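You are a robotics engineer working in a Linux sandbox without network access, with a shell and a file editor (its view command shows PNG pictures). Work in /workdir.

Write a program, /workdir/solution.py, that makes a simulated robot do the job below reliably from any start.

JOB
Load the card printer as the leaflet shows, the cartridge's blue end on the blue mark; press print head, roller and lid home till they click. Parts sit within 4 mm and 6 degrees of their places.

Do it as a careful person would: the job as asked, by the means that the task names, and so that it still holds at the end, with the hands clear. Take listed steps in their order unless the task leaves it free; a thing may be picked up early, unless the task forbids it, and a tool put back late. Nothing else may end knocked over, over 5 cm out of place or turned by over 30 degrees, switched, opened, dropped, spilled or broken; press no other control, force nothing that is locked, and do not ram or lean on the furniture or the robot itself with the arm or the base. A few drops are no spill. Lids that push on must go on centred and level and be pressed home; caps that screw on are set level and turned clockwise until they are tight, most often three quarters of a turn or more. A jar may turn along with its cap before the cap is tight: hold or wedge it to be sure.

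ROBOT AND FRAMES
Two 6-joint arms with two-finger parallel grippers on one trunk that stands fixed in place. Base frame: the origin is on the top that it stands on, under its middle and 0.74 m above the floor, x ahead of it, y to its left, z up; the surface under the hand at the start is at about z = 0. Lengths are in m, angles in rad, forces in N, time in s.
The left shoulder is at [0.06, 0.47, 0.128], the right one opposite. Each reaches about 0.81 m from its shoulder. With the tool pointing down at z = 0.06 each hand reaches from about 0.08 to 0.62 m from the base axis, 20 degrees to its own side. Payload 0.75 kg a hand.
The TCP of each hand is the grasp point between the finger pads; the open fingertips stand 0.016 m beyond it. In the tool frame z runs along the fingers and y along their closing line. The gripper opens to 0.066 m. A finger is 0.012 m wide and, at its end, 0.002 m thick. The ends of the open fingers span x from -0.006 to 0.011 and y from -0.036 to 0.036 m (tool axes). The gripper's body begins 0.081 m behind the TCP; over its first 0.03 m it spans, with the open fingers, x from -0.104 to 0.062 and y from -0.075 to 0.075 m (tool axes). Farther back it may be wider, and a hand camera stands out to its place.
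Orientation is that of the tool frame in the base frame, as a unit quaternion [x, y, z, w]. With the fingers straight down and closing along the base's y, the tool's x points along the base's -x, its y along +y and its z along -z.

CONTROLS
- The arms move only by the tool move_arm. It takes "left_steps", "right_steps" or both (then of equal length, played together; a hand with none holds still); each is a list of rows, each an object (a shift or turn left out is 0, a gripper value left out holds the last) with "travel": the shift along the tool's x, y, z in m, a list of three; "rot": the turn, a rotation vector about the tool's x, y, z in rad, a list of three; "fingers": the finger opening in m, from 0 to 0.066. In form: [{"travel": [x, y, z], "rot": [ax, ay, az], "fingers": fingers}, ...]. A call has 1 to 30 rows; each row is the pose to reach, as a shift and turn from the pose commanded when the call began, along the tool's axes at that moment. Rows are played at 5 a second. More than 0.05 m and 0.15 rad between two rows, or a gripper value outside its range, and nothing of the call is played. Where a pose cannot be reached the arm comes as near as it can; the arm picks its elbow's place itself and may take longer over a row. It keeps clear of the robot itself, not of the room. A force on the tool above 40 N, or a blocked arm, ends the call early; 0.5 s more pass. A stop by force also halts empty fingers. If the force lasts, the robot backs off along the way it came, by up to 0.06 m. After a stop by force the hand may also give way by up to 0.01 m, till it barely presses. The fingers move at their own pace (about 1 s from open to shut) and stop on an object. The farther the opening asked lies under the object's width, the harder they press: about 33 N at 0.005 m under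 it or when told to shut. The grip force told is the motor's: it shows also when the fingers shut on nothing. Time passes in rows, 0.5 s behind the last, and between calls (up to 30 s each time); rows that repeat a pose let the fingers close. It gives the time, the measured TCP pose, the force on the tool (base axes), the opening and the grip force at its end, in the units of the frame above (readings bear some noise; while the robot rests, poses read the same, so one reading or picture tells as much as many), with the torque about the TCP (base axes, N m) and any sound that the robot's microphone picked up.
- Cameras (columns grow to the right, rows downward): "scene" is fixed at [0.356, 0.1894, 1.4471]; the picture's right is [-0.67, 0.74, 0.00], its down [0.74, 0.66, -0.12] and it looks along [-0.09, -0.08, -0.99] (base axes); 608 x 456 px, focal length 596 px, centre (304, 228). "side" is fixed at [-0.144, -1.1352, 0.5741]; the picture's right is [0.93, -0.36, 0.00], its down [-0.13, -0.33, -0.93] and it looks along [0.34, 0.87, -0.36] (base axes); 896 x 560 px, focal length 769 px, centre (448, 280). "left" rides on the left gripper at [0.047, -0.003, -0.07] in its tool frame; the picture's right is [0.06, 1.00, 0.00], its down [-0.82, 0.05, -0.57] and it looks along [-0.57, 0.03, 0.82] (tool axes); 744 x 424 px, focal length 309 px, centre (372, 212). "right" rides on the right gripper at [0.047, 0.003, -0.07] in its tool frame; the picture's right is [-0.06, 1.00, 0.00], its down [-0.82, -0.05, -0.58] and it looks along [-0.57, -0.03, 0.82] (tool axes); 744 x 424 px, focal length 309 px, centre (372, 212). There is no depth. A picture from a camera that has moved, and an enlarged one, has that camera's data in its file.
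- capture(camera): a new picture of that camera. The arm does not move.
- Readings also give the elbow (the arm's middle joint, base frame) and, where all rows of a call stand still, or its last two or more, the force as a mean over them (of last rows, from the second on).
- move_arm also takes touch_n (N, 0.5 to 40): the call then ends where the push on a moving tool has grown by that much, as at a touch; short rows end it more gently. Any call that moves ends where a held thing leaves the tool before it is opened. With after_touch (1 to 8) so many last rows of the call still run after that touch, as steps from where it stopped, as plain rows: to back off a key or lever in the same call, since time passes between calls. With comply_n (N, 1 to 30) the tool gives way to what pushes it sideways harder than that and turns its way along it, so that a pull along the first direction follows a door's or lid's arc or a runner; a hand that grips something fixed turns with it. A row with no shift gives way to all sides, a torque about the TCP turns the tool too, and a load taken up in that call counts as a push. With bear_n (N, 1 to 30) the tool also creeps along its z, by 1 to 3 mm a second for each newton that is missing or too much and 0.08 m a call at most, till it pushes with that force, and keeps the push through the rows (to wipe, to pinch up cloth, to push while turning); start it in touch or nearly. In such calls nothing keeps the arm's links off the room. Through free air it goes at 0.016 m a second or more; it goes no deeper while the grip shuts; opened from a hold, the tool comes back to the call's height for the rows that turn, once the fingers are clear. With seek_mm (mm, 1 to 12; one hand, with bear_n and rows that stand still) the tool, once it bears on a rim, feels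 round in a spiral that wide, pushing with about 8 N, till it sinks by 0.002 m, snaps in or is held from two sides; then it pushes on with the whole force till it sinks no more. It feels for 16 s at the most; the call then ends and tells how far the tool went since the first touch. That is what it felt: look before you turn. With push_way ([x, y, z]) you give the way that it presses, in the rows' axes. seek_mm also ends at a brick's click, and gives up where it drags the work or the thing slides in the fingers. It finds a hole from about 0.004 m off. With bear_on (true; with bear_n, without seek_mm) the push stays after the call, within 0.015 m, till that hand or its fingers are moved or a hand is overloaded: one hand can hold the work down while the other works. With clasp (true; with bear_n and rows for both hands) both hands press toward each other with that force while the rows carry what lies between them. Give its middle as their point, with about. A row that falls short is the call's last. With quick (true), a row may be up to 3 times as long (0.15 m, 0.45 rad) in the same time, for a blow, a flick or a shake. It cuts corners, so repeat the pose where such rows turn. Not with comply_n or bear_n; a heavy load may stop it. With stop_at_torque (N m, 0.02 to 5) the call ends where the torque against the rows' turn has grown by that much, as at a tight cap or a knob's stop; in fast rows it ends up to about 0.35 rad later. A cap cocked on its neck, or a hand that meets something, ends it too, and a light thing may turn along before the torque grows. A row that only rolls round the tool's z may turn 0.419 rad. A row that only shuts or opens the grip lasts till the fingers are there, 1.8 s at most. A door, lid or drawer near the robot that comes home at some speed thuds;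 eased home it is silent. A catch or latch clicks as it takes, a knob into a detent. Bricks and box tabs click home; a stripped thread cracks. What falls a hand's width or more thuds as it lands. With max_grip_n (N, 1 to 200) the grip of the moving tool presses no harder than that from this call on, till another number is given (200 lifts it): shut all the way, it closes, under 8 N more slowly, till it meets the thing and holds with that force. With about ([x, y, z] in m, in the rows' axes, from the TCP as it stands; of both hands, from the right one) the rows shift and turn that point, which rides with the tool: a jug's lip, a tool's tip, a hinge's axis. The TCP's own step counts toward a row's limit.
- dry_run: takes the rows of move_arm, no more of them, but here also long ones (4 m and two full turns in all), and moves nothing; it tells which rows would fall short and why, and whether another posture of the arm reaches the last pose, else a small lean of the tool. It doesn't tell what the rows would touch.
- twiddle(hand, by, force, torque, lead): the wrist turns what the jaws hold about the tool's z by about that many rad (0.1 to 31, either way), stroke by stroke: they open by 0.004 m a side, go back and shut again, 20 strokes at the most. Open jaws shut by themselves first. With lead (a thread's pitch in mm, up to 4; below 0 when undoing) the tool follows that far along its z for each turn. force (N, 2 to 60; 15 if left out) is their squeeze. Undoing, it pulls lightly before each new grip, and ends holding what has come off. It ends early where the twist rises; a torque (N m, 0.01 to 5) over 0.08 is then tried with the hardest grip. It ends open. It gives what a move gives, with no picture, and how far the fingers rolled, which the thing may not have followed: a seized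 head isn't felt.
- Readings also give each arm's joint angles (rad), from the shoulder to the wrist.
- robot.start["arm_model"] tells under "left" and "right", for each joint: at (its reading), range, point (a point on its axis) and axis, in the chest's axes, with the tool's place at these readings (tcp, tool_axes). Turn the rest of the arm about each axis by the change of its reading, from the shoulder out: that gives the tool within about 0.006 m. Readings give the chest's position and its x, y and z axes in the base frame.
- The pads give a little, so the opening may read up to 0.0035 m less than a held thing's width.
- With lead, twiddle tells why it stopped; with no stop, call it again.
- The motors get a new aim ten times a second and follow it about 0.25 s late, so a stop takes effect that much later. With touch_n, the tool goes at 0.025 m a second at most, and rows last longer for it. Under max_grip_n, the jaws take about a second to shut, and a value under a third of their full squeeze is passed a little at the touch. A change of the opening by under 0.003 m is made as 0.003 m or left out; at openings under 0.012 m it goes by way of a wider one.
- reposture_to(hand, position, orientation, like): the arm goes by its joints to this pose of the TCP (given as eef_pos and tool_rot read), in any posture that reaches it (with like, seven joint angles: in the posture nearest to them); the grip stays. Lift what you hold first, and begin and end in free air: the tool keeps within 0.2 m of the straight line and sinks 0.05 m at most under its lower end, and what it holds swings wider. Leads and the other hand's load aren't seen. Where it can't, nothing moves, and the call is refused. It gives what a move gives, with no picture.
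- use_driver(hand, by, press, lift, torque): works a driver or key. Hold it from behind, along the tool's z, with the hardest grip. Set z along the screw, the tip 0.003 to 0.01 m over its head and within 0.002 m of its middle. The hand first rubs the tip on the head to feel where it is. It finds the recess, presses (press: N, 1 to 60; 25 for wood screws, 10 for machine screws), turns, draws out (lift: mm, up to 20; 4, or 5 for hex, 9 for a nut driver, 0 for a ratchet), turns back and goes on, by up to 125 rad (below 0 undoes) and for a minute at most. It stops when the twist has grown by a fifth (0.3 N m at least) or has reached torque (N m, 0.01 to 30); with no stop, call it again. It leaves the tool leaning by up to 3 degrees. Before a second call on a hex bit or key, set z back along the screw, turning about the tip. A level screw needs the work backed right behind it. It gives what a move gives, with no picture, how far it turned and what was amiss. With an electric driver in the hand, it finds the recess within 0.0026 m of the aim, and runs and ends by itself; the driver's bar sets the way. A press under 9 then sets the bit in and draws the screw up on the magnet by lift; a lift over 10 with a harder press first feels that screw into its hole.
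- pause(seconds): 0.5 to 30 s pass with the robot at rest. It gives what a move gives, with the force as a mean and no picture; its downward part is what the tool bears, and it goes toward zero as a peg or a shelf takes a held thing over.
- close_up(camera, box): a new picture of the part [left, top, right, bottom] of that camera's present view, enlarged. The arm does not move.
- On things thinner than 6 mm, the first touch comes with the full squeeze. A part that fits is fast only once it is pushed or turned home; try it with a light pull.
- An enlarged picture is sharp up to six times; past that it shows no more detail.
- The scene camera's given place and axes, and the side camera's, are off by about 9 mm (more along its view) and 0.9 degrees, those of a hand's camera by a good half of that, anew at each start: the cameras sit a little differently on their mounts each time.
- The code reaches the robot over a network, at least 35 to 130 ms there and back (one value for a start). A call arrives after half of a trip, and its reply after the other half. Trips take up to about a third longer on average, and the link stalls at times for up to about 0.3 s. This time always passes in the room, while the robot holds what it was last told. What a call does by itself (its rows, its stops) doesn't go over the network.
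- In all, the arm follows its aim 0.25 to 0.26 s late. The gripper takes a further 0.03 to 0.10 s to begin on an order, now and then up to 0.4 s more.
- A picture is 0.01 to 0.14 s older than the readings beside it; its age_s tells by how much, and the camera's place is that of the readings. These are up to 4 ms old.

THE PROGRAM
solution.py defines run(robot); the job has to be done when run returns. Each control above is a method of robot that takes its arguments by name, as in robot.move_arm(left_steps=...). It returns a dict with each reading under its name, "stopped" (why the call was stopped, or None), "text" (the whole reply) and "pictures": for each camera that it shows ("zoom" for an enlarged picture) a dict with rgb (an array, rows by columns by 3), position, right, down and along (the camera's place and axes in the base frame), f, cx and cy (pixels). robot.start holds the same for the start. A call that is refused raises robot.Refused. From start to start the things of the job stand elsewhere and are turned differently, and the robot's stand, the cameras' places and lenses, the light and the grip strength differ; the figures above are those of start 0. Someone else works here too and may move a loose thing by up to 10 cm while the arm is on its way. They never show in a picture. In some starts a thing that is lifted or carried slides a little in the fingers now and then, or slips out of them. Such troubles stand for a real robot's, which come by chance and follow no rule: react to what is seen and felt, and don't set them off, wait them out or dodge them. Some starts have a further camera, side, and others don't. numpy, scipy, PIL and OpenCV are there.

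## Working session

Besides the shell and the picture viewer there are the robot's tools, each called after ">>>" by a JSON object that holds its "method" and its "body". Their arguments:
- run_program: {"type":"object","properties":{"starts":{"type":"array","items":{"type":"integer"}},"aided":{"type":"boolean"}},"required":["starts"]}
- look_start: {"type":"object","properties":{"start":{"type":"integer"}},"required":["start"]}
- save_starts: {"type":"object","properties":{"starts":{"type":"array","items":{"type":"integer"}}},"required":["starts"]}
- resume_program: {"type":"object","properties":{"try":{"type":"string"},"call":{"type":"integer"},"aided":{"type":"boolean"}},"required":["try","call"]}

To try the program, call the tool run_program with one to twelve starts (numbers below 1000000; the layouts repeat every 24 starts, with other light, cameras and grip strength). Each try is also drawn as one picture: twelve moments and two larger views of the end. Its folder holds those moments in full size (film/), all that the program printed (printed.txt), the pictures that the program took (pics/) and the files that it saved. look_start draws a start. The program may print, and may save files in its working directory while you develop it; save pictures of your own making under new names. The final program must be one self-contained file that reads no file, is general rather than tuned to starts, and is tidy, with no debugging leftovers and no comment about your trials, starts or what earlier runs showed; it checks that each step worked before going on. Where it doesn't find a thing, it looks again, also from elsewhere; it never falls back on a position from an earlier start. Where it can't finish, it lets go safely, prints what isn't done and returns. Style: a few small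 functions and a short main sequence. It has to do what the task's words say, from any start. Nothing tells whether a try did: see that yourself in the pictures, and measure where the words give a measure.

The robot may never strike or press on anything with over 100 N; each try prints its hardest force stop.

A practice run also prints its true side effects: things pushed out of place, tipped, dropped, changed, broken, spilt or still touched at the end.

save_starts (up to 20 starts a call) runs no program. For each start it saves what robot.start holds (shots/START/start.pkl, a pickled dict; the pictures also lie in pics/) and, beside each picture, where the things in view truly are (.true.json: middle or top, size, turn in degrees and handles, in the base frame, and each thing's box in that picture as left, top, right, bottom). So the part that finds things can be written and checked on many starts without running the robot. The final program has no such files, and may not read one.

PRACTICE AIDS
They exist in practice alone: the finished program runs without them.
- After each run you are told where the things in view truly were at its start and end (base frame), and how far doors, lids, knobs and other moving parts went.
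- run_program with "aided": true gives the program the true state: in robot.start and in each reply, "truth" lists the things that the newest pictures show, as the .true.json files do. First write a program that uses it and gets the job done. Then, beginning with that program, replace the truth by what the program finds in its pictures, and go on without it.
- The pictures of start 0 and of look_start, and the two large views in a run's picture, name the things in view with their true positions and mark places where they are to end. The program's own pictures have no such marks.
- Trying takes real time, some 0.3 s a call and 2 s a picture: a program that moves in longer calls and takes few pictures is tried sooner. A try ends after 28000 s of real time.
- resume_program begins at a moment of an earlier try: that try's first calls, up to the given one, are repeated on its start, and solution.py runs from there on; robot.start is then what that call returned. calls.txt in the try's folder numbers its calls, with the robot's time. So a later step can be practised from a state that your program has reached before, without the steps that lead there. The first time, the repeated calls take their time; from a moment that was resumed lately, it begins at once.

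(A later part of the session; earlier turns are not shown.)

```bash
cd /workdir && cat src/a_geometry.py src/b_shapes.py
```

```text
"""Load the card printer: print head, roller, cartridge, lid, hopper, card pack, weight."""
import collections
import contextlib
import functools
import itertools
import re

import cv2
import numpy as np
from numpy.linalg import inv, norm
from scipy.spatial.transform import Rotation

MM, DEG = 1e-3, np.pi / 180
EYE = np.eye(4)


# ---------------------------------------------------------------- poses and kinematics

def shift(x=0., y=0., z=0.):
    T = np.eye(4)
    T[:3, 3] = x, y, z
    return T


def turn(axis, angle):
    i, j = (axis + 1) % 3, (axis + 2) % 3
    T = np.eye(4)
    T[i, i] = T[j, j] = np.cos(angle)
    T[j, i] = np.sin(angle)
    T[i, j] = -T[j, i]
    return T


def circle(radius):
    return [shift(radius * np.cos(a), radius * np.sin(a)) for a in np.arange(9) * np.pi / 4]


def twist(x):
    T = shift(*x[:3])
    T[:3, :3] = Rotation.from_rotvec(x[3:]).as_matrix()
    return T


def untwist(T):
    return np.r_[T[:3, 3], Rotation.from_matrix(T[:3, :3]).as_rotvec()]


def gap(A, B):
    """Shift and turn, in base axes, that take pose A to pose B."""
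    return np.r_[B[:3, 3] - A[:3, 3], untwist(B @ inv(A))[3:]]


def moved(T, x):
    return shift(*T[:3, 3]) @ twist(x) @ shift(*-T[:3, 3]) @ T


def between(A, B, share):
    return moved(A, gap(A, B) * share)


def spreads(mm, degrees):
    """Three shifts and three turns, from one figure for all or one for each."""
    return np.r_[np.ones(3) * mm * MM, np.ones(3) * degrees * DEG]


def near(A, B, mm, degrees):
    return (abs(gap(A, B)) < spreads(mm, degrees)).all()


def adjoint(T):
    R = T[:3, :3]
    return np.block([[R, np.cross(T[:3, 3], R.T).T], [np.zeros((3, 3)), R]])


def apply(T, points):
    return points @ T[:3, :3].T + T[:3, 3]


def unit(v):
    return v / (norm(v, axis=-1, keepdims=True) + 1e-12)


SIDE = {'left': 1, 'right': -1}
DOWN = turn(1, np.pi)
FLANGE = shift(0.1997) @ turn(1, np.pi / 2)
LOWEST = np.array([-1.0, -1.6, 0.6, -1.9, 0.3, -2.9])
HIGHEST = np.array([2.0, 1.12, 2.85, 1.9, 2.1, 2.9])


def links(side, q):
    steps = (shift(0.06, 0.47 * side, 0.128) @ turn(2, -side * q[0]), turn(1, q[1]),
             shift(0.06, 0, 0.3) @ turn(1, q[2] - np.pi / 2), shift(0.2) @ turn(0, -side * q[3]),
             shift(0.1) @ turn(1, q[4]), turn(0, -side * q[5]), FLANGE)
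    return list(itertools.accumulate(steps, np.matmul))


def tool_pose(side, q):
    return links(side, q)[-1]


def jacobian(side, q):
    """How the joints shift and turn the tool, in base axes about the base's origin."""
    frames = links(side, q)
    axes = np.array([F[:3, k] * (1 if k == 1 else -side) for F, k in zip(frames, (2, 1, 1, 0, 1, 0))])
    return np.vstack([np.cross([F[:3, 3] for F in frames[:6]], axes).T, axes.T])


def joint_angles(side, T):
    """The elbow-up posture for each tool pose in T; a stretched arm where it is too far."""
    F = np.moveaxis(T @ inv(FLANGE), (-2, -1), (0, 1))
    x, y, z = F[0, 3] - 0.06, F[1, 3] - 0.47 * side, F[2, 3] - 0.128
    upper, crook = np.hypot(0.06, 0.3), np.arctan2(0.06, 0.3)
    bend = np.arccos(np.clip((x * x + y * y + z * z - upper ** 2 - 0.09) / (0.6 * upper), -1, 1))
    waist, elbow = np.arctan2(y, x), bend + crook
    shoulder = np.arctan2(np.hypot(x, y), z) - np.arctan2(0.3 * np.sin(bend), upper + 0.3 * np.cos(bend)) - crook
    out, across = np.cos(waist) * F[0] + np.sin(waist) * F[1], np.cos(waist) * F[1] - np.sin(waist) * F[0]
    c, s = np.sin(shoulder + elbow), -np.cos(shoulder + elbow)
    along, up = c * out - s * F[2], s * out + c * F[2]
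    return np.stack([-side * waist, shoulder, elbow, -side * np.arctan2(across[0], -up[0]),
                     np.arccos(np.clip(along[0], -1, 1)), -side * np.arctan2(along[1], along[2])], -1)


def corners(x, y, z):
    return MM * np.array(list(itertools.product(x, y, z)), float)


def wedge(*ends):
    """Eight corners of a piece of finger from its two ends: z, x and y of the inner side, x and y of the outer."""
    return MM * np.array([(x, y, z) for z, *sides in ends for xs, y in (sides[:2], sides[2:]) for x in xs])


PAD = shift(3.5 * MM, 0, 13 * MM)
KNUCKLE, ROOT = (-36, (-20, 27), 5, (-12, 19), 24.5), (-52, (-25, 32), 2, (-17, 24), 27)
FINGER = [wedge((15.7, (-1.5, 8.5), 0, (-1.5, 8.5), 2), KNUCKLE), wedge(KNUCKLE, ROOT),
          wedge(ROOT, (-78, (-25, 30), 2, (-17, 22), 27))]
FINGER_IN_VIEW = FINGER[:2] + [corners((-25, 24), (14, 36), (-80, -42))]
HAND = [corners((-21, 21), (-75, 75), (-106, -78)), corners((20, 63), (-15, 15), (-102, -77)),
        corners((-112, -20), (-28, 28), (-145, -93)), corners((-32, 32), (-38, 38), (-230, -100))]
LIMBS = [(0, corners((-75, 75), (-75, 75), (-128, 25))), (1, corners((-25, 45), (-30, 30), (0, 325))),
         (2, corners((-30, 290), (-35, 35), (-28, 28)))]


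def finger_pieces(width, pieces=FINGER):
    return [(piece + [0, width / 2, 0]) * [1, g, 1] for piece in pieces for g in (-1, 1)]


def arm_pieces(side, q, width):
    """The whole arm as convex pieces of eight corners."""
    frames = links(side, q)
    return ([apply(frames[-1], piece) for piece in finger_pieces(width) + HAND]
            + [apply(frames[i], piece) for i, piece in LIMBS])
# ---------------------------------------------------------------- what the things look like

# Bounds on log(red / green), log(green / blue) and log(brightness / the table's), after white balance.
COLOURS = {
    'table': ((-0.30, -0.05), (0.03, 0.28), (-0.9, 0.6)),
    'green': ((-3.0, -0.42), (0.18, 3.0), (-3, 3)),
    'yellow': ((-0.08, 0.33), (0.55, 4.0), (-3, 3)),
    'orange': ((0.32, 0.95), (0.38, 4.0), (-3, 3)),
    'red': ((0.45, 3.0), (-0.15, 0.36), (-3, 3)),
    'blue': ((-1.2, -0.2), (-2.0, -0.3), (-3, 3)),
    'slate': ((-0.36, -0.05), (-0.34, -0.08), (-1.5, 0.15)),
    'white': ((-0.05, 0.12), (-0.1, 0.14), (-0.25, 3)),
    'grey': ((-0.09, 0.12), (-0.14, 0.08), (-1.6, 0.5)),
    'dark': ((-0.12, 0.12), (-0.16, 0.10), (-3, -0.3)),
}
ANY, BEHIND = len(COLOURS), len(COLOURS) + 1
TINT = {name: i for i, name in enumerate(COLOURS)} | {None: ANY}


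def span(half, middle=0):
    return middle - half, middle + half


class Shape:
    """A thing as coloured boxes, with points every `pitch` along its edges. Sizes are given in mm."""

    def __init__(self, pitch, thin=False):
        self.pitch, self.thin, self.edges = pitch, thin, np.zeros((0, 14))
        self.boxes, self.tints = np.zeros((0, 2, 3)), []

    def edge(self, a, b, faces=(0, 0, 1, 0, 0, 1), radius=0, weight=1):
        a, b = np.array(a, float), np.array(b, float)
        n = max(1, round(norm(b - a) / self.pitch))
        points = a + (0.04 + 0.92 * (np.arange(n)[:, None] + 0.5) / n) * (b - a)
        rest = np.tile(np.r_[unit(b - a), faces, radius * MM, weight], (n, 1))
        self.edges = np.vstack([self.edges, np.hstack([points * MM, rest])])

    def rectangle(self, x, y, z, weight=1):
        corners = [(x[0], y[0], z), (x[1], y[0], z), (x[1], y[1], z), (x[0], y[1], z)]
        for i in range(4):
            self.edge(corners[i - 1], corners[i], weight=weight)

    def box(self, x, y, z, colour=None):
        self.boxes = np.concatenate([self.boxes, np.sort([x, y, z]).T[None] * MM])
        self.tints.append(TINT[colour])

    def block(self, x, y, z, colour=None, radius=0, joined='', weight=1):
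        """A box with its edges, but for those of the faces in `joined` (x, y, z: low; X, Y, Z: high)."""
        self.box(x, y, z, colour)
        ends, axes = np.sort([x, y, z]), np.eye(3)
        for k, a, b in itertools.product(range(3), (0, 1), (0, 1)):
            i, j = (k + 1) % 3, (k + 2) % 3
            if 'xyzXYZ'[i + 3 * a] not in joined and 'xyzXYZ'[j + 3 * b] not in joined:
                p = axes[i] * ends[i, a] + axes[j] * ends[j, b]
                faces = np.r_[axes[i] * (2 * a - 1), axes[j] * (2 * b - 1)]
                self.edge(p + axes[k] * ends[k, 0], p + axes[k] * ends[k, 1], faces, radius, weight)

    def walls(self, y, hx, hy, thick, z, colour):
        for g in (-1, 1):
            self.box((g * hx, g * (hx + thick)), span(hy + thick, y), z, colour)
            self.box(span(hx + thick), (y + g * hy, y + g * (hy + thick)), z, colour)

    def socket(self, y, hx, hy, z, thick, colour):
        """A low frame with a bevel inside; z holds the heights of its foot, bevel and top."""
        self.walls(y, hx, hy, thick, z[:2], colour)
        self.walls(y, hx + thick - 1, hy + thick - 1, 1, z[1:], colour)
        for grow, height, weight in ((0, z[0], 1), (0, z[1], 0.5), (thick, z[0], 1), (thick, z[2], 1)):
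            self.rectangle(span(hx + grow), span(hy + grow, y), height, weight)

    def bounds(self):
        return np.array([self.boxes[:, 0].min(0), self.boxes[:, 1].max(0)])

    def outline(self, eye):
        """Edge points as seen from `eye`: on the rounded edge, on the sharp one, direction, weight."""
        sharp, along, n1, n2 = (self.edges[:, i:i + 3] for i in (0, 3, 6, 9))
        radius, weight = self.edges[:, 12:13], self.edges[:, 13]
        sight = unit(eye - sharp)
        a, b = (n1 * sight).sum(1), (n2 * sight).sum(1)
        out = unit(np.cross(along, sight))
        out = np.where((a * b < 0)[:, None], out * np.sign((out * (n1 + n2)).sum(1))[:, None], unit(n1 + n2))
        crease = np.where(a * b < 0, 1, np.clip(1 - radius[:, 0] / (2 * MM), 0, 1))
        return sharp + radius * (out - n1 - n2), sharp, along, weight * crease * (np.maximum(a, b) > 0)

    def cast(self, eye, points, grow=0.):
        """For rays from `eye`: where each first meets a box (1 is at its point), its colour and its face's axis."""
        slope, ends = 1 / (points - eye + 1e-12), self.boxes + [[-grow], [grow]] - eye
        near, far = -np.inf, np.inf
        for k in range(3):
            a, b = ends[:, 0, k] * slope[:, k:k + 1], ends[:, 1, k] * slope[:, k:k + 1]
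            near, far = np.maximum(near, np.minimum(a, b)), np.minimum(far, np.maximum(a, b))
        near = np.where((near < far) & (far > 0), near, np.inf)
        first, box = near.min(1), near.argmin(1)
        tints = np.where(np.isinf(first), BEHIND, np.array(self.tints)[box])
        return first, tints, (ends[box] * slope[:, None]).min(1).argmax(1)


FLOOR, BAY, HEAD_Y, ROLLER_Y, TRAY_Y = 60.6, 65, 85, -3, -110


def printer_shape():
    s = Shape(7)
    s.block(span(75), span(175), (2, 60), 'white', 8, weight=0.3)
    s.block(span(68), span(104, BAY), (60, 98.5), joined='z')
    s.boxes, s.tints = s.boxes[:1], s.tints[:1]
    s.walls(BAY, 58, 94, 10, (60, 98.5), 'white')
    s.walls(BAY, 58, 94, 4.1, (98.5, 105), 'dark')
    s.walls(BAY, 58, 94, 6.1, (98.5, 99), 'dark')
    s.box(span(58), span(94, BAY), (60, FLOOR), 'dark')
    s.box(span(32), span(48, TRAY_Y), (60, 60.3), 'dark')
    for grow, z in ((0, 98.5), (0, 105), (4.1, 105), (6.1, 98.5)):
        s.rectangle(span(58 + grow), span(94 + grow, BAY), z, 0.5)
    for y, colour in ((HEAD_Y - 40, 'blue'), (HEAD_Y + 40, 'orange')):
        s.box(span(20), span(14, y), (60, FLOOR + 0.3), colour)
        s.rectangle(span(20), span(14, y), FLOOR + 0.3, 3)
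    s.socket(HEAD_Y, 30.5, 12.5, (FLOOR, 64.5, 67.8), 3.1, 'green')
    s.socket(ROLLER_Y, 33.5, 10.5, (FLOOR, 64.5, 67.8), 3.1, 'yellow')
    s.socket(HEAD_Y, 38.5, 60.5, (FLOOR, 67.7, 72), 3.1, 'dark')
    s.socket(TRAY_Y, 31.6, 47.6, (60.2, 66, 72), 3.1, 'dark')
    return s


def head_shape():
    s = Shape(2.5)
    s.block(span(12), span(30), (0, 9), None, 0.5)
    s.block(span(6), span(14), (7, 29), 'green', 2, 'z', 2)
    s.rectangle(span(6), span(14), 9.3, 2)
    for y in (-27, -23, -19, 19, 23, 27):
        s.block(span(10), span(0.8, y), (9, 14.2), joined='z', weight=0.3)
    return s


def roller_shape():
    s = Shape(2.5)
    s.block(span(10), span(33), (18.7, 21.8), 'yellow', 0.6)
    s.block(span(6), span(14), (20, 43.8), 'yellow', 2, 'z')
    for g in (-1, 1):
        s.block(span(10), (30 * g, 33 * g), (0, 18.7), 'yellow', 0.6, 'Z')
        s.box(span(5.5 + 1.8 * g), span(30), span(5.5 - 1.8 * g, 9.4))
        for k in (-1, 1):
            s.edge((8 * g, -29, 9.4 + 8 * k), (8 * g, 29, 9.4 + 8 * k), (g, 0, 0, 0, 0, k), 8, 0.4)
    return s


def cartridge_shape():
    s = Shape(4)
    for g, colour in ((-1, 'blue'), (1, 'orange')):
        s.block((35 * g, 38 * g), span(60), (0, 38), None, 0.8, weight=0.6)
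        s.block(span(38), (22 * g, 58 * g), (38, 41), colour, 0.8)
    s.block(span(38), span(7), (38, 41), 'grey', 0.8)
    s.block(span(17), span(6), (39, 62), 'grey', 2, 'z')
    s.box(span(35), span(52), (12, 35))
    return s


def plate_shape(x, y, thick, radius, tab, top, colour, pitch):
    s = Shape(pitch)
    s.block(span(x), span(y), (0, thick), colour, radius)
    if tab:
        s.block(span(6), span(tab), (thick - 2, top), colour, 2, 'z')
    return s


def lid_shape():
    s = plate_shape(68, 104, 32, 0.1, 30, 56, 'slate', 6)
    s.boxes[0, 0, 2] = 28 * MM
    s.walls(0, 64, 100, 4, (0, 28), 'slate')
    for z in (0, 28):
        for a, b in itertools.pairwise([(-64, -100, z), (64, -100, z), (64, 100, z), (-64, 100, z), (-64, -100, z)]):
            s.edge(a, b, (0, 0, -1, 0, 0, -1), weight=0.5)
    return s


def hopper_shape():
    s = Shape(4, thin=True)
    s.block(span(31), span(47), (0, 3.3), 'grey', joined='yY')
    for g, k in itertools.product((-1, 1), (-1, 1)):
        s.block((27.8 * k, 31 * k), (22 * g, 47 * g), (0, 51.5), 'grey', joined='yY'[g > 0] + 'Z')
        s.block((29.9 * k, 31 * k), (22 * g, 47 * g), (51.5, 55.7), 'grey', joined='Xx'[k > 0] + 'z')
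        for inset, z in ((3.2, 3.3), (3.2, 51.5), (1.1, 55.7)):
            s.edge(((31 - inset) * k, 22 * g, z), ((31 - inset) * k, (47 - inset) * g, z))
            s.edge((0, (47 - inset) * g, z), ((31 - inset) * k, (47 - inset) * g, z))
    for g in (-1, 1):
        s.block(span(31), (43.8 * g, 47 * g), (0, 51.5), 'grey', joined='Yy'[g > 0] + 'Z')
        s.block(span(31), (45.9 * g, 47 * g), (51.5, 55.7), 'grey', joined='Yy'[g > 0] + 'z')
    return s


def fingers_shape(width):
    s = Shape(2)
    s.box(span(0.1), span(width / MM / 2), (20, 20.2))
    for g in (-1, 1):
        for a, b, weight in (((8.5, 0, 15.7), (-1.4, 0, 15.7), 3), ((-1.4, 0, 15.7), (-17.4, 4.4, -30), 1),
                             ((8.5, 1.9, 15.7), (16.7, 19.7, -25), 1)):
            s.edge(*(np.add([a, b], [0, width / MM / 2, 0]) * [1, g, 1]), (0, 0, -1, 0, 0, -1), weight=weight)
    return s


def leaflet_shape():
    s = Shape(12)
    s.block(span(150), span(210), (-2, 0), 'white', joined='z')
    return s


def room_shape():
    """The leaning mast between the arms, and the space round their bases that the arms keep out of."""
    s = Shape(1)
    s.box(span(48), span(48), (0, 90))
    for z in range(90, 600, 40):
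        s.box(span(42, 20 - 0.4 * z), span(32), (z, z + 40))
    for y, a in itertools.product((-470, 470), np.arange(9, 90, 9) * DEG):
        s.box(span(124 * np.cos(a), 60), span(124 * np.sin(a), y), (0, 86))
    return s


SHAPES = {'printer': printer_shape(), 'head': head_shape(), 'roller': roller_shape(), 'cartridge': cartridge_shape(),
          'lid': lid_shape(), 'hopper': hopper_shape(),
          'pack': plate_shape(27, 43, 30, 0.4, 0, 0, 'white', 4),
          'weight': plate_shape(26, 42, 10, 1.5, 18, 34, 'red', 4), 'leaflet': leaflet_shape()}


def lying(name, T):
    """The pose of a thing that is turned as in T and touches the table at the origin."""
    R = shift(*-T[:3, 3]) @ T
    return shift(z=-min(apply(R, corners(*box.T / MM))[:, 2].min() for box in SHAPES[name].boxes)) @ R


def centred(name, T):
    """Pose T shifted so that the thing's middle is over the origin."""
    return shift(*-apply(T, SHAPES[name].bounds().mean(0))[:2]) @ T


# How a part may rest other than upright: the axis that it is turned about, by how much, and how rare that is.
USUAL, STEADY, SHAKY, LEANING = 0.03, 0.04, 0.06, 0.08
TIPPED = {'head': [(1, 90, 0), (1, 107, USUAL), (0, 90, SHAKY), (0, 133, SHAKY), (0, 180, SHAKY)],
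          'roller': [(1, 90, 0), (1, 100, SHAKY), (0, 90, STEADY), (0, 131, SHAKY), (0, 180, SHAKY)],
          'cartridge': [(axis, g * a, rarity) for g in (-1, 1)
                        for axis, a, rarity in ((1, 90, STEADY), (0, 90, STEADY), (1, 135, SHAKY), (0, 158, SHAKY))],
          'lid': [(1, 90, STEADY), (1, 159, SHAKY), (0, 180, SHAKY)],
          'hopper': [(1, 90, STEADY), (0, 90, STEADY), (0, 180, SHAKY)], 'pack': [(1, 90, STEADY), (0, 90, STEADY)],
          'weight': [(1, 130, STEADY), (0, 135, STEADY), (1, 90, SHAKY), (0, 90, SHAKY), (0, 180, SHAKY)]}
RESTS = {name: [(EYE, 0)] + [(lying(name, turn(axis, a * DEG)), rarity) for axis, a, rarity in TIPPED.get(name, [])]
         for name in SHAPES} | {'leaflet': [(shift(z=0.133) @ turn(1, -60 * DEG), 0)]}
KEY_COLOUR = {'printer': [], 'leaflet': [], 'lid': ['slate'], 'cartridge': ['blue', 'orange'], 'weight': ['red'],
              'roller': ['yellow'], 'head': ['green'], 'pack': ['white'], 'hopper': ['grey', 'white']}
KEY_TINTS = {name: [TINT[colour] for colour in colours] for name, colours in KEY_COLOUR.items()}
SMALL = 'head', 'roller'
ROOM = room_shape()


def twins(name, T):
    """The poses in which a thing is the same as at T: each part but the cartridge can be turned half round."""
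    return [T] if name in ('cartridge', 'printer', 'leaflet') else [T, T @ turn(2, np.pi)]


def ways_to_lie(name, dropped):
    """Groups of poses at the origin: each rest by itself, and for a dropped part all others by their tilt."""
    arc = 2 * np.pi / len(twins(name, EYE))
    leanings = [[lying(name, turn(0, tilt) @ turn(2, a)) for a in np.arange(0, arc - 0.1, 20 * DEG / np.sin(tilt))]
                for tilt in np.arange(20, 90 if name == 'pack' else 180, 20) * DEG]
    return [[rest] for rest, rarity in RESTS[name] if dropped or rarity <= USUAL] + leanings * dropped
```

```bash
cd /workdir && cat src/d_belief.py src/e_arm.py; cat t5.py dev.py; nproc
```

```text
# ---------------------------------------------------------------- where everything is

class Belief:
    """A Kalman filter over a tree of frames: the things, the cameras, and the errors of the arms' readings."""

    SLACK, BLUR = spreads(0.7, 0.15), spreads(0.4, 0.2)

    def __init__(self):
        self.parent, self.local, self.slot, self.readings, self.offsets = {}, {}, {}, {}, {}
        self.P = np.zeros((0, 0))

    def put(self, name, parent, local, sigma):
        """Set a frame anew in its parent; `sigma` holds its doubt in the parent's axes."""
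        if name not in self.slot:
            self.slot[name], self.P = slice(len(self.P), len(self.P) + 6), np.pad(self.P, (0, 6))
        k, axes = self.slot[name], np.kron(np.eye(2), local[:3, :3])
        self.parent[name], self.local[name] = parent, local
        self.P[k], self.P[:, k] = 0, 0
        self.P[k, k] = axes.T @ np.diag(np.square(sigma)) @ axes

    def loosen(self, name, sigma, pivot=EYE):
        """Allow for a frame having moved by about `sigma`, in the axes of a pivot that is given in its own."""
        self.P[self.slot[name], self.slot[name]] += adjoint(pivot) * np.square(sigma) @ adjoint(pivot).T

    def add_arm(self, hand, q, camera):
        self.put(hand + ' base', None, EYE, spreads((5, 4, 2), 0.2))
        self.put(hand + ' joints', None, EYE, [0.018, 0.008, 0.01, 0.045, 0.025, 0.035])
        self.put(hand, hand + ' base', EYE, self.SLACK)
        self.put(hand + ' camera', hand, inv(tool_pose(SIDE[hand], q)) @ camera, np.zeros(6))
        self.loosen(hand + ' camera', spreads((3.5, 3.5, 7), 0.5))
        self.readings[hand], self.offsets[hand] = q, np.zeros(6)

    def read(self, hand, q):
        """Take new joint readings; what was known of the hand's slack fades with the way gone."""
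        kept, k = np.exp(-norm(q - self.readings[hand]) / 0.6), self.slot[hand]
        self.readings[hand], self.local[hand] = q, twist(kept * untwist(self.local[hand]))
        self.P[k] *= kept
        self.P[:, k] *= kept
        self.P[k, k] += np.diag((1 - kept ** 2) * self.SLACK ** 2)

    def angles(self, hand):
        return self.readings[hand] + self.offsets[hand]

    def locate(self, name):
        """A frame's pose in the base frame, and how the errors shift and turn it there."""
        if name is None:
            return EYE, np.zeros((6, len(self.P)))
        T, G = self.locate(self.parent[name])
        if name in SIDE:
            q = self.angles(name)
            G[:, self.slot[name + ' joints']] = adjoint(T) @ jacobian(SIDE[name], q)
            T = T @ tool_pose(SIDE[name], q)
        T = T @ self.local[name]
        G[:, self.slot[name]] = adjoint(T)
        return T, G

    def pose(self, name):
        return self.locate(name)[0]

    def relate(self, name, frame):
        """A frame's pose in another, and how the errors move it there, in its own axes."""
        (T, G), (C, F) = self.locate(name), self.locate(frame)
        return inv(C) @ T, adjoint(inv(T)) @ (G - F)

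    def expect(self, name, frame):
        M, J = self.relate(name, frame)
        return M, J @ self.P @ J.T

    def learn(self, name, camera, M, information, blur=1, limit=30):
        """Take in a pose that a camera saw, unless it is too unlikely."""
        expected, J = self.relate(name, camera)
        news = untwist(inv(expected) @ M)
        blur = np.diag((blur * self.BLUR) ** 2 + (0.05 * np.repeat([norm(news[:3]), norm(news[3:])], 3)) ** 2)
        W = information @ inv(np.eye(6) + (blur + J @ self.P @ J.T) @ information)
        self.surprise = news @ W @ news
        if self.surprise > limit:
            return False
        gain = self.P @ J.T @ W
        self.P = self.P - gain @ J @ self.P
        self.P, change = (self.P + self.P.T) / 2, gain @ news
        for frame, k in self.slot.items():
            self.local[frame] = self.local[frame] @ twist(change[k])
        for hand in SIDE:
            self.offsets[hand] = self.offsets[hand] + change[self.slot[hand + ' joints']]
        return True

    def posture(self, hand, T):
        """The joint readings at which the tool is truly at T."""
        T = inv(self.local[hand + ' base']) @ T @ inv(self.local[hand])
        return joint_angles(SIDE[hand], T) - self.offsets[hand]

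    def tool(self, hand, q):
        return self.local[hand + ' base'] @ tool_pose(SIDE[hand], q + self.offsets[hand]) @ self.local[hand]
# ---------------------------------------------------------------- moving a soft arm

class Trouble(Exception):
    """A step did not work, and can be tried again; `blame` is how much that speaks against the grasp."""

    def __init__(self, what, blame=1.):
        super().__init__(what)
        self.blame = blame


class Hopeless(Exception):
    """The job cannot go on."""


YIELD = 1 / np.array([72, 255, 235, 65, 72, 12])
FRICTION = MM * np.array([4.5, 11, 7, 2, 1.5, 5.5])
OPEN, GIVE, SLIP = 0.066, 0.8 * MM, 0.15


def read_posture(reply, hand):
    T = shift(*reply[hand + '_eef_pos'])
    T[:3, :3] = Rotation.from_quat(reply[hand + '_tool_rot']).as_matrix()
    return joint_angles(SIDE[hand], T)


def strides(side, a, b, step):
    """Postures from a (left out) to b, at most `step` apart in the tool's place and three times that in rad."""
    for n in itertools.count(1):
        postures = np.linspace(a, b, n + 1)
        poses = [tool_pose(side, q) for q in postures]
        if max(norm(untwist(inv(A) @ B) / [1, 1, 1, 3, 3, 3]) for A, B in zip(poses, poses[1:])) < step:
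            return list(postures[1:])


class Arm:
    """Commands joint postures ahead of sag and friction, and learns what its commands still miss by."""

    def __init__(self, robot, belief, hand):
        self.robot, self.belief, self.hand, self.side = robot, belief, hand, SIDE[hand]
        self.q = self.goal = read_posture(robot.start, hand)
        self.width, self.clicked, self.grasp, self.hold = robot.start[hand + '_width'], False, None, None
        self.way, self.doubt, self.bumps = np.zeros(6), 9., 0
        self.aim = self.order(self.q, 0)

    def order(self, q, push):
        """The command that holds posture q while the pads push down with `push` newtons."""
        tool, J = tool_pose(self.side, q), jacobian(self.side, q)
        loads = ((apply(tool, np.array([-0.01, 0, -0.16])), 9.5), ((tool @ PAD)[:3, 3], -push))
        torque = sum(J.T @ np.r_[0, 0, up, np.cross(point, [0, 0, up])] for point, up in loads)
        return q + FRICTION * self.way + YIELD * torque

    def follow(self, postures, push=0., free=True, **options):
        """Go through the postures; `free` says that nothing is touched at the end."""
        orders, start = [self.aim], self.q
        for q, force in zip(postures, np.ones(len(postures)) * push):
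            self.way = np.where(abs(q - self.goal) > 0.5 * MM, np.sign(q - self.goal), self.way)
            self.goal = q
            orders += strides(self.side, orders[-1], self.order(q, force), 0.032)
        for i in range(1, len(orders), 26):
            if self.play(orders[i:i + 26], **options):
                self.goal, self.way, self.doubt = self.q, np.zeros(6), 9.
                self.aim = self.order(self.q, 0)
                why = f'the {self.hand} arm was stopped: {self.reply["stopped"]}'
                if 'left the tool' in why:
                    raise Trouble(why, SLIP)
                self.bumps += free
                raise Trouble(why) if self.bumps < 6 else Hopeless(why)
        self.doubt += 0.5 + 2 * norm(self.q - start)
        if free:
            self.doubt /= 1 + self.doubt
            self.aim = self.aim + self.doubt * (self.order(self.q, 0) - self.aim)

    def play(self, orders, fingers=None, **options):
        back = inv(tool_pose(self.side, self.aim))
        steps = [untwist(back @ tool_pose(self.side, q)) for q in orders]
        rows = [{'travel': list(x[:3]), 'rot': list(x[3:])} | ({} if fingers is None else {'fingers': fingers})
                for x in steps]
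        self.reply = self.robot.move_arm(**{self.hand + '_steps': rows}, **options)
        self.aim, self.q = orders[-1], read_posture(self.reply, self.hand)
        self.width = self.reply[self.hand + '_width']
        self.clicked |= bool(re.search('heard:.*(snap|click)', self.reply['text']))
        self.belief.read(self.hand, self.q)
        return self.reply['stopped']

    def grip(self, opening, **options):
        before = np.inf
        while abs(self.width - opening) > 1.5 * MM and abs(self.width - before) > 0.3 * MM:
            before = self.width
            self.play([self.aim] * 3, fingers=opening, **options)

    def line(self, T, step=0.015, **options):
        """Take the tool straight to T."""
        A = self.belief.tool(self.hand, self.goal)
        n = 1 + int(norm(gap(A, T) / [1, 1, 1, 3, 3, 3]) / step)
        self.follow([self.belief.posture(self.hand, between(A, T, min(i / n, 1))) for i in range(1, n + 2)], **options)

    def settle(self, T, tolerance, start, tries=6):
        """Come from `start` to T with all joints on the move, again and again till the tool rests close enough."""
        way, shares = unit(gap(start, T)[:3]), ((1, 1), (1, 1), (0.8, 0.5), (0.6, 0), (0.3, 0), (0, 0), (0, 0))
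        for _ in range(tries):
            goal = self.belief.posture(self.hand, T)
            back = self.belief.posture(self.hand, start) - goal
            run_up = np.where(back < 0, -1, 1) * (0.012 - abs(back)).clip(0)
            self.follow([goal + a * back + b * run_up for a, b in shares])
            miss = gap(self.belief.tool(self.hand, self.q), T)[:3]
            if norm(miss * [1, 1, 0.5]) < tolerance or miss @ way > 5 * MM:
                break

    def holds(self, thickness):
        return abs(self.width + GIVE - thickness) < min(3 * MM, 0.45 * thickness)
from t3 import *
def tcell(s):
    st=pickle.load(open(f'shots/{s}/start.pkl','rb')); TR=alltruth(s); c=Cell(Fake(st))
    for n,T in TR.items():
        if n=='printer': T=shift(*T[:2,3])
        if n=='leaflet':
            y=np.arctan2(T[1,0],T[0,0]); T=shift(*T[:2,3])@turn(2,y)@shift(-.022)@RESTS['leaflet'][0][0]
        c.belief.put(n,None,T,spreads(1,1)); c.lost.discard(n)
    return c
if __name__=='__main__':
  for s in map(int,sys.argv[1:]):
    c=tcell(s); print('START',s)
    for n,seat in SEATS.items():
        out=f'  {n:9s}'
        for i in range(5):
            t=time.time()
            try: g,pk,P,done=plan(c,n,[])
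            except Hopeless as e: out+=' FAIL'; break
            A=c.belief.pose(n)@pk; B=P@g.tool; ob=obstacles_but(c,n)
            f=lambda T:f'{np.arccos(-T[2,2].clip(-1,1))/DEG:.0f}d s{strain(c,g.hand,T[None],g.opening)[0]:.1f} r{min(clearance(c,ob,g.hand,c.belief.posture(g.hand,X),g.opening) for X in stops(T)):.1f}'
            out+=f' | {g.hand[0]}{g.thickness*1e3:.0f}{"" if np.allclose(pk,g.tool) else "SKEW"} {f(A)} > {"" if done else P[:2,3]} {f(B)} {time.time()-t:.0f}s'
            c.belief.put(n,None,P,spreads(1,1))
            if done: break
        c.belief.put(n,None,c.belief.pose(seat.holder)@seat.pose,spreads(1,1))
        print(out,flush=True)
import pickle, json, time, os, sys
os.system('python3 /workdir/build.py')
sys.path.insert(0,'/workdir')
from core import *
from mont import mont
np.set_printoptions(precision=2,suppress=True,linewidth=200)
U=np.r_[[1e3]*3,[1/DEG]*3]
def table_colour(rgb, fallback):
    r, g, b = pixels = rgb[::3, ::3].reshape(-1, 3).T.astype(float)
    green = (g > .98 * r) & (g < 1.3 * r) & (g > 1.1 * b) & (g < 1.4 * b) & (g > 70) & (g < 245)
    return np.median(pixels[:, green], axis=1) if green.mean() > 0.06 else fallback
def rd(r,h):
    T=shift(*r[h+'_eef_pos']); T[:3,:3]=Rotation.from_quat(r[h+'_tool_rot']).as_matrix(); return T
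def campose(pic):
    T=shift(*pic['position']); u,_,vt=np.linalg.svd(np.array([pic['right'],pic['down'],pic['along']]).T); T[:3,:3]=u@vt; return T
def mkview(pic,name='x'):
    v=View(name,pic['rgb'],pic['f'],(pic['cx']-.5,pic['cy']-.5),campose(pic)[2,:3],table_colour(pic['rgb'],np.array([136.,148,122]))); v.pose=campose(pic); return v
NAME={'ribbon cartridge':'cartridge','card hopper':'hopper','blank card pack':'pack','card weight':'weight','print head':'head','cleaning roller':'roller','printer lid':'lid','card printer':'printer','card printer leaflet':'leaflet'}
def truth(things):
    out={}
    for t in things:
        n=NAME[t['name']]; y=t['yaw']*DEG
        out[n]=shift(*t['centre'])@(turn(2,y)@turn(1,np.pi/2) if t['tilt']>45 else turn(2,y+(0 if n in('head','roller') else np.pi/2)))@shift(z=-t['size'][2]/2)
    return out
def draw(name,v,M,im=None,z=1,col=(255,0,255),others=()):
    if im is None: im=cv2.resize((255*(v.rgb/255.)**.7*(.6+.4*v.free[...,None])).astype(np.uint8),None,fx=z,fy=z,interpolation=cv2.INTER_CUBIC)
    P,uv,n,w=seen_edges(SHAPES[name] if isinstance(name,str) else name,v,M,others)
    for p in (uv+.5)*z-.5: cv2.circle(im,tuple(int(x) for x in p*16),14,col,-1,cv2.LINE_AA,4)
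    return im
2
```

```bash
cd /workdir && cat src/f_look.py
```

```text
# ---------------------------------------------------------------- looking

POOR, GOOD, CLEAR, SURE = 0.3, 0.4, 0.68, {name: 0.5 for name in SHAPES} | {'printer': 0.43, 'leaflet': 0.64}
RESTING, FALLEN, HELD = spreads((20, 20, 0.2), (0.1, 0.1, 8)), spreads(7, 8), spreads((1.2, 0.4, 1.5), (0.6, 1.3, 0.6))


def camera_pose(picture):
    T = shift(*picture['position'])
    T[:3, :3] = Rotation.from_matrix(np.transpose([picture[k] for k in ('right', 'down', 'along')])).as_matrix()
    return T


def box_corners(shape):
    return corners(*shape.bounds().T / MM)


def on_table(T):
    return T[2, 3] < 0.05


def nearest_rest(name, T):
    rests = [(rest @ turn(2, a), rarity) for rest, rarity in RESTS[name] for a in (0, np.pi)]
    return max(rests, key=lambda item: item[0][2, :3] @ T[2, :3])


def rested(name, T):
    """Pose T after the thing has come to rest on the table, in its nearest way."""
    rest = nearest_rest(name, T)[0]
    R = T @ inv(rest)
    return shift(*T[:2, 3]) @ turn(2, np.arctan2(R[1, 0] - R[0, 1], R[0, 0] + R[1, 1])) @ rest


def rarity_of(name, T):
    rest, rarity = nearest_rest(name, T)
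    return rarity if rest[2, :3] @ T[2, :3] > np.cos(7 * DEG) else LEANING


def covariance(T, sigma):
    """A pose's doubt in its own axes, from its spreads in the base's."""
    axes = np.kron(np.eye(2), T[:3, :3])
    return axes.T * sigma ** 2 @ axes


def level_grid(x, y, z=0.):
    return np.stack(np.meshgrid(x, y, [z]), -1)[:, :, 0]


def table_top(view, pose):
    """The lowest and the highest x and y of the table's top, from a view from above; the wall behind is less green."""
    x, y = np.arange(-0.3, 0.9, 0.004), np.arange(-0.8, 0.8, 0.004)
    uv = view.pixels(apply(inv(pose), level_grid(x, y)))
    red, green, blue = cv2.split(cv2.blur(view.smooth[view.at(uv)], (3, 3)) + 1)
    bare, greenness = view.shows(uv) & (view.colours[TINT['table']][view.at(uv)] > 0.5), green ** 2 / (red * blue)
    bare &= (x < 0.55) | (greenness > 0.96 * np.median(greenness[bare]))
    bare, shows = cv2.medianBlur(np.uint8(bare), 5), view.shows(uv)
    x, y = x[bare.sum(0) > 0.25 * shows.sum(0)], y[bare.sum(1) > 0.3 * shows.sum(1)]
    return np.array([[x.min(initial=-0.04), y.min(initial=-0.5)], [x.max(initial=0.6), y.max(initial=0.5)]])


class Witness:
    """A view in which a lost thing is looked for. A dropped part may lie in any way, and on other things."""

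    def __init__(self, cell, name, view):
        self.name, self.shape, self.view, self.dropped = name, SHAPES.get(name), view, name in cell.dropped
        self.pose, self.hiders = cell.belief.pose(view.camera), cell.hiders(name, view)
        self.back, self.obstacles = inv(self.pose), obstacles_but(cell, name, *cell.lost)
        self.cell, self.top, self.in_vain = cell, cell.top, False

    def strange(self):
        """A map of where the view shows neither the table, nor a known thing, nor what was there from the first."""
        view, grid = self.view, self.view.grid(3)
        uv = grid.reshape(-1, 2)
        usual = view.colours[TINT['table']][view.at(uv)]
        for (shape, M), grow in itertools.product(self.hiders + [(ROOM, self.back)], (0, 4 * MM)):
            tints = tints_at(shape, view, M, uv, grow)
            due = view.colours[(tints, *view.at(uv))] if self.dropped and shape is not SHAPES['leaflet'] else 1
            usual = np.maximum(usual, due * (tints != BEHIND))
        ground = view.ground(uv, self.pose)
        beyond = (ground[:, :2] != ground[:, :2].clip(*self.top)).any(1)
        usual = np.max([usual, beyond, self.cell.clutter_at(ground)], 0)
        return cv2.resize(np.float32(1 - usual.reshape(grid.shape[:2])), view.free.shape[::-1])

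    def spots(self):
        """Points in line with the places where the view has most of the thing's key colour."""
        view, size = self.view, self.shape.bounds()[1]
        if self.name not in SEATS:
            return [np.array([x, y, size[2] / 2]) for x in (0.35, 0.55) for y in (-0.12, 0.12)]
        grid = level_grid(*(np.arange(*ends, 0.003) for ends in self.top.T), size[2] / 2)
        uv = view.pixels(apply(self.back, grid))
        amount = self.strange * view.colours[KEY_TINTS[self.name]].max(0).clip(0.3 * self.dropped)
        amount = cv2.GaussianBlur(amount[view.at(uv)] * view.shows(uv), (0, 0), size[0] / 0.006)
        peaks = np.argwhere((amount == cv2.dilate(amount, np.ones((15, 15)))) & (amount > 0.1))
        return [grid[i, j] for i, j in sorted(peaks, key=lambda p: -amount[tuple(p)])[:3]]

    def footholds(self, spot):
        """Where the thing may stand if its middle is in line with this spot."""
        eye, half = self.pose[:3, 3], np.array([0, 0, self.shape.bounds()[1, 2] / 2])
        heights = np.arange(0, 0.15 if self.dropped else MM, 3 * MM)[:, None]
        feet = eye + (spot - eye) * (heights + half[2] - eye[2]) / (spot[2] - eye[2]) - half
        free = distances(self.obstacles, feet) > 0
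        return feet[np.r_[True, free[1:] & ~free[:-1]]]

    def match(self, foot, ways):
        """How well the thing matches at best if it lies in one of these ways near that foothold: score, pose, doubt."""
        name, shape, level = self.name, self.shape, len(ways) == 1 and foot[2] < MM
        far = 400 * shape.bounds()[1, 0] + (16 if self.dropped else 6) if name in SEATS else 70
        doubt = covariance(ways[0], spreads((far, far, 4), (1, 1, 8)) if level else spreads(far, 8))
        angles = range(-30, 31, 10) if name == 'leaflet' else range(0, 360, 10 if level else 20)
        guesses = [self.back @ shift(*foot) @ turn(2, a * DEG) @ centred(name, T) for T in ways for a in angles]
        score, M, _ = search(shape, self.view, guesses, doubt, self.hiders, 'table' if foot[2] < MM else None)
        return score * min(1, 0.3 + shown(shape, self.view, M, self.hiders)), self.pose @ M, doubt

    def judge(self, T, doubt):
        """A pose's score in this view, the share of the thing that shows, and the pose and its doubt after that."""
        shape, view, M = self.shape, self.view, self.back @ T
        if shown(shape, view, M, self.hiders) < 0.1:
            return 0., 0., T, doubt
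        score, M, information = search(shape, view, guesses_around(shape, M, doubt), doubt, self.hiders, None)
        if self.dropped:
            score += 0.3 * (overlap(shape, view, M, self.strange)(M) - 0.6)
        doubt = inv(inv(doubt) + information) + np.diag(spreads(2, 1) ** 2)
        return score, shown(shape, view, M, self.hiders), self.pose @ M, doubt

    def best_pose(self, spot, last, earlier):
        """The thing's likeliest pose near a spot, with its score; `last` holds its last pose if that is near."""
        name, groups = self.name, ways_to_lie(self.name, self.dropped)
        found = [self.match(foot, ways) for foot in self.footholds(spot) for ways in groups]
        found.sort(key=lambda item: rarity_of(name, item[1]) - item[0])
        if not self.dropped:
            return found[0][0] - rarity_of(name, found[0][1]), found[0][1]
        starts = [(T, covariance(T, FALLEN)) for T in last] + [item[1:] for item in found[:12]]
        judged = [testimony([self] + earlier[-3:], T, doubt) for T, doubt in starts]
        return max(((score - self.cell.oddness(name, T), T) for score, T in judged), key=lambda item: item[0])


def testimony(witnesses, T, doubt):
    """The best pose near T by all these views, and its mean score; a view counts by how much of the thing it shows."""
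    scores = []
    for witness in witnesses:
        score, share, T, doubt = witness.judge(T, doubt)
        scores.append((score, share))
    scores, shares = np.transpose(scores)
    return scores @ shares / max(shares.sum(), 0.7) * min(1, shares[0] / 0.25), T


class Cell:
    """The robot, and what it knows of the things around it."""

    def __init__(self, robot):
        self.robot, self.belief, self.lost, self.unsighted = robot, Belief(), set(SHAPES), set(SIDE)
        self.tables = dict.fromkeys(['scene', *SIDE], np.array([136., 148, 122]))
        self.hues, self.mounts, self.clicked = collections.defaultdict(list), {}, set()
        self.belief.put('scene camera', None, camera_pose(robot.start['pictures']['scene']), np.zeros(6))
        self.belief.loosen('scene camera', spreads((7, 7, 14), 0.9))
        for hand in SIDE:
            self.belief.add_arm(hand, read_posture(robot.start, hand), camera_pose(robot.start['pictures'][hand]))
            self.mounts[hand] = self.belief.local[hand + ' camera']
        self.arms = {hand: Arm(robot, self.belief, hand) for hand in SIDE}
        self.overview = self.picture('scene')
        self.top = table_top(self.overview, self.belief.pose('scene camera'))
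        self.clutter, self.dropped, self.lost_at = np.zeros(self.overview.free.shape), {}, {}

    def known(self, *but):
        return [name for name in SHAPES if name in self.belief.slot and name not in but]

    def lose(self, name):
        """Note that a thing is not where it was; a part may then lie in any way, and its witnesses are out of date."""
        self.lost.add(name)
        if name in SEATS:
            self.dropped[name] = []
            self.lost_at.setdefault(name, self.belief.pose(name))

    def oddness(self, name, T):
        """How much speaks against a lost part being at pose T: it seldom lies in a rare way, or gets far."""
        way = norm(gap(self.lost_at.get(name, T), T)[:2])
        return rarity_of(name, T) + 0.4 * np.clip(way - 0.1, 0, 0.2)

    def busy(self):
        return [arm for arm in self.arms.values() if arm.grasp]

    def load_of(self, hand):
        return next((name for name in self.known() if self.belief.parent[name] == hand), None)

    def note_clutter(self):
        """Remember what else the scene camera shows, so that it is not taken for a part later on."""
        view = self.picture('scene')
        self.clutter = cv2.dilate(Witness(self, None, view).strange * view.free, np.ones((7, 7)))

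    def clutter_at(self, points):
        uv = self.overview.pixels(apply(inv(self.belief.pose('scene camera')), points))
        return self.clutter[self.overview.at(uv)] * self.overview.shows(uv, True)

    def picture(self, camera, around=None, radius=0.):
        """A new view with the robot itself blanked out; the scene's can be enlarged around a place."""
        if around is None:
            shot = self.robot.capture(camera=camera)['pictures'][camera]
        else:
            whole, point = self.robot.start['pictures'][camera], apply(inv(self.belief.pose('scene camera')), around)
            size, middle = np.array(whole['rgb'].shape[1::-1]), np.array([whole['cx'], whole['cy']])
            half = size * np.clip(radius * whole['f'] / point[2] / size[1], 1 / 12, 0.45)
            middle = np.clip(middle + whole['f'] * point[:2] / point[2], half, size - half)
            shot = self.robot.close_up(camera=camera, box=[*middle - half, *middle + half])['pictures']['zoom']
        centre, up = (shot['cx'] - 0.5, shot['cy'] - 0.5), camera_pose(shot)[2, :3]
        view = View(camera + ' camera', shot['rgb'], shot['f'], centre, up, self.tables[camera])
        if camera in SIDE:
            self.belief.read(camera, joint_angles(SIDE[camera], camera_pose(shot) @ inv(self.mounts[camera])))
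        if camera in self.unsighted and self.arms[camera].width > 0.06:
            self.sight_fingers(camera, view)
        self.blank_robot(camera, view)
        self.measure_table(camera, view)
        return view.afresh(self.tables[camera])

    def measure_table(self, camera, view):
        """Find the table's colour in this view. Its hue is learnt for each camera where the top should be bare."""
        uv = view.grid(6).reshape(-1, 2)
        pixels, ground = view.smooth[view.at(uv)] + 0.1, view.ground(uv, self.belief.pose(view.camera))
        hues, lit = pixels / pixels[:, 1:2], view.shows(uv) & (pixels[:, 1] > 70) & (pixels[:, 1] < 245)
        bare = lit & (abs(ground[:, :2] - [0.33, 0]) < [0.35, 0.52]).all(1)
        for shape, M in self.hiders(None, view):
            bare &= tints_at(shape, view, M, uv, 0.01) == BEHIND
        if bare.mean() > 0.1 and (camera == 'scene' or self.known()):
            self.hues[camera].append(np.median(hues[bare], 0))
        if self.hues[camera]:
            alike = lit & (abs(hues / np.median(self.hues[camera], 0) - 1) < 0.05).all(1)
            if alike.mean() > 0.06:
                self.tables[camera] = np.median(pixels[alike], 0)

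    def blank_robot(self, camera, view):
        belief = self.belief
        for hand, arm in self.arms.items():
            if hand == camera:
                frame, pieces = hand, finger_pieces(arm.width, FINGER_IN_VIEW)
            else:
                frame, pieces = hand + ' base', arm_pieces(arm.side, belief.angles(hand), arm.width)
            for piece in pieces:
                view.blank(apply(belief.relate(frame, view.camera)[0], piece), int(view.f / 110) + 1)

    def sight_fingers(self, hand, view):
        """Find from the open fingers how the hand's camera truly sits."""
        M, doubt = self.belief.expect(hand, view.camera)
        guesses = [shift(z=depth * MM) @ M for depth in range(-24, 25, 4)]
        score, M, information = search(fingers_shape(self.arms[hand].width), view, guesses, 2 * doubt, behind=None)
        if score > 0.56 and self.belief.learn(hand, view.camera, M, information):
            self.unsighted.discard(hand)

    def hiders(self, name, view):
        return [(SHAPES[other], self.belief.relate(other, view.camera)[0]) for other in self.known(name, *self.lost)]

    def sight(self, name, view):
        """Look for a thing where it is thought to be, and learn from what is seen."""
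        shape, (M, doubt) = SHAPES[name], self.belief.expect(name, view.camera)
        doubt = 3 * doubt + np.diag(spreads(0.7, 0.3) ** 2)
        score, M, information = search(shape, view, guesses_around(shape, M, doubt), doubt, self.hiders(name, view),
                                       'table' if name == 'leaflet' or on_table(self.belief.pose(name)) else None)
        blur = 8 if name == 'leaflet' else 2 if view.camera == 'scene camera' else 1
        enough = SURE[name] if name in self.lost else GOOD if rarity_of(name, self.belief.pose(name)) <= USUAL else POOR
        return score > enough and self.belief.learn(name, view.camera, M, information, blur)

    def hold(self, name, arm, local):
        arm.hold = local
        self.belief.put(name, arm.hand, local, np.zeros(6))
        self.belief.loosen(name, HELD, inv(local) @ PAD)

    def sight_load(self, name, arm, view):
        """See how a part sits in the fingers; it is taken to have slid or swung only where that fits clearly better."""
        shape, part = SHAPES[name], inv(PAD) @ arm.hold
        pads = self.belief.relate(arm.hand, view.camera)[0] @ PAD
        down = MM * unit((self.belief.pose(arm.hand) @ PAD)[2, :3] * [-1, 0, -1])
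        if name in SMALL:
            covers = overlap(shape, view, pads @ part, view.colours[KEY_TINTS[name]].max(0), KEY_TINTS[name])
            mm = np.argmax([covers(pads @ shift(*mm * down) @ part) - 0.02 * (mm > 0) - 0.005 * mm for mm in range(17)])
            return self.hold(name, arm, PAD @ shift(*mm * down) @ part)

        def slip(M):
            return untwist(inv(pads) @ M @ inv(part)) * [1, 0, 1, 0, 1, 0]

        def steadiness(M):
            return -0.01 * abs(slip(M) / spreads(2, 1.1)).sum()

        guesses = [pads @ shift(*mm * down) @ turn(1, degrees * DEG) @ part
                   for mm in range(-8, 17, 4) for degrees in range(-36, 37, 6)]
        doubt = adjoint(inv(part)) * HELD ** 2 @ adjoint(inv(part)).T
        score, M, information = search(shape, view, guesses, doubt, (), None, steadiness)
        if score > GOOD:
            self.hold(name, arm, PAD @ twist(slip(M) * (norm(slip(M) / HELD) > 2.5)) @ part)
            self.belief.learn(name, view.camera, M, information)

    def taken(self, name, T):
        """Whether another thing already stands where this one would be."""
        middle = apply(T, SHAPES[name].bounds().mean(0))
        return any((np.diff(np.vstack([SHAPES[other].bounds(), apply(inv(self.belief.pose(other)), middle)])[[0, 2, 1]],
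                            axis=0) > 0).all() for other in self.known(name, *self.lost))

    def places(self, name, witness):
        """The spots where a lost thing may be, each with the thing's last pose if that is in line with it."""
        if name not in self.known():
            return [(spot, []) for spot in witness.spots()]
        last = self.belief.pose(name)
        middle, spots = apply(last, SHAPES[name].bounds().mean(0)), witness.spots()
        aside = [norm(np.cross(spot - middle, unit(middle - witness.pose[:3, 3]))) for spot in spots]
        places = [(spot, [last] if distance < 0.03 else []) for spot, distance in zip(spots, aside)]
        return places if min(aside, default=1) < 0.01 else places + [(middle, [last])]

    def finds(self, name, view):
        """A lost thing's best pose at each place where it may be, with the score and the witness of each."""
        witness = Witness(self, name, view)
        for spot, last in self.places(name, witness):
            if view.camera == 'scene camera' and name in SEATS:
                witness = Witness(self, name, self.picture('scene', spot, 0.06 + SHAPES[name].bounds().max()))
            score, T = witness.best_pose(spot, last, self.dropped.get(name))
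            witness.view = witness.view.afresh(witness.view.table)
            if witness.dropped or score > SURE[name]:
                yield score, T, witness
            if witness.dropped and score > CLEAR:
                break

    def discover(self, names, view):
        """Look for lost things anywhere in the view; the best match has the first claim on a place."""
        finds = sorted((find for name in names for find in self.finds(name, view)), key=lambda find: -find[0])
        for score, T, witness in finds:
            name = witness.name
            if name in self.lost and (score > GOOD if witness.dropped else not self.taken(name, T)):
                if name in self.known():
                    T = min(twins(name, T), key=lambda T: norm(gap(self.belief.pose(name), T)))
                resting = not witness.dropped or near(T, rested(name, T), 10, 7)
                self.belief.put(name, None, *((rested(name, T), RESTING) if resting else (T, FALLEN / 2)))
                self.lost.discard(name)
                if not self.sight(name, witness.view.afresh(witness.view.table)):
                    self.lost.add(name)
        for witness in {witness.name: witness for _, _, witness in finds[::-1] if witness.dropped}.values():
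            self.keep(witness)

    def keep(self, witness):
        """Keep a view of a dropped part. If it was in vain, the part may have been moved since those that showed it."""
        witness.in_vain = witness.name in self.lost
        earlier = [other for other in self.dropped[witness.name] if other.in_vain or not witness.in_vain]
        self.dropped[witness.name] = earlier[-4:] + [witness]

    def check_on(self, name, view):
        """Whether a thing is seen where it is thought to be; it is lost if it should show clearly and doesn't."""
        M = self.belief.relate(name, view.camera)[0]
        share, from_above = shown(SHAPES[name], view, M, self.hiders(name, view)), view.up @ unit(M[:3, 3]) < -0.4
        if share > (0.1 if name == 'printer' else 0.25) and self.sight(name, view):
            self.lost.discard(name)
            return True
        covered = name == 'printer' and self.dropped
        if share > 0.7 and from_above and self.belief.parent[name] is None and not covered:
            self.lose(name)
        return False

    def witness(self, hand, name):
        """A new view of a part, in which only the things around it have been checked on."""
        view = self.picture(hand)
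        for other in self.known(name):
            self.check_on(other, view)
        return Witness(self, name, view)

    def look(self, camera, *wanted):
        """Take a picture, check on all things in it and search it for the wanted ones. Gives those that were seen."""
        view, load = self.picture(camera), self.load_of(camera)
        if load:
            self.sight_load(load, self.arms[camera], view)
        astray = self.lost.intersection(wanted, SEATS)
        seen = {name for name in self.known(*astray, *map(self.load_of, SIDE)) if self.check_on(name, view)}
        missing = self.lost.intersection(wanted)
        self.top = table_top(self.overview, self.belief.pose('scene camera'))
        for group in (['printer'], ['leaflet'], SEATS):
            self.discover([name for name in group if name in missing], view)
        return (seen | missing) - self.lost
```

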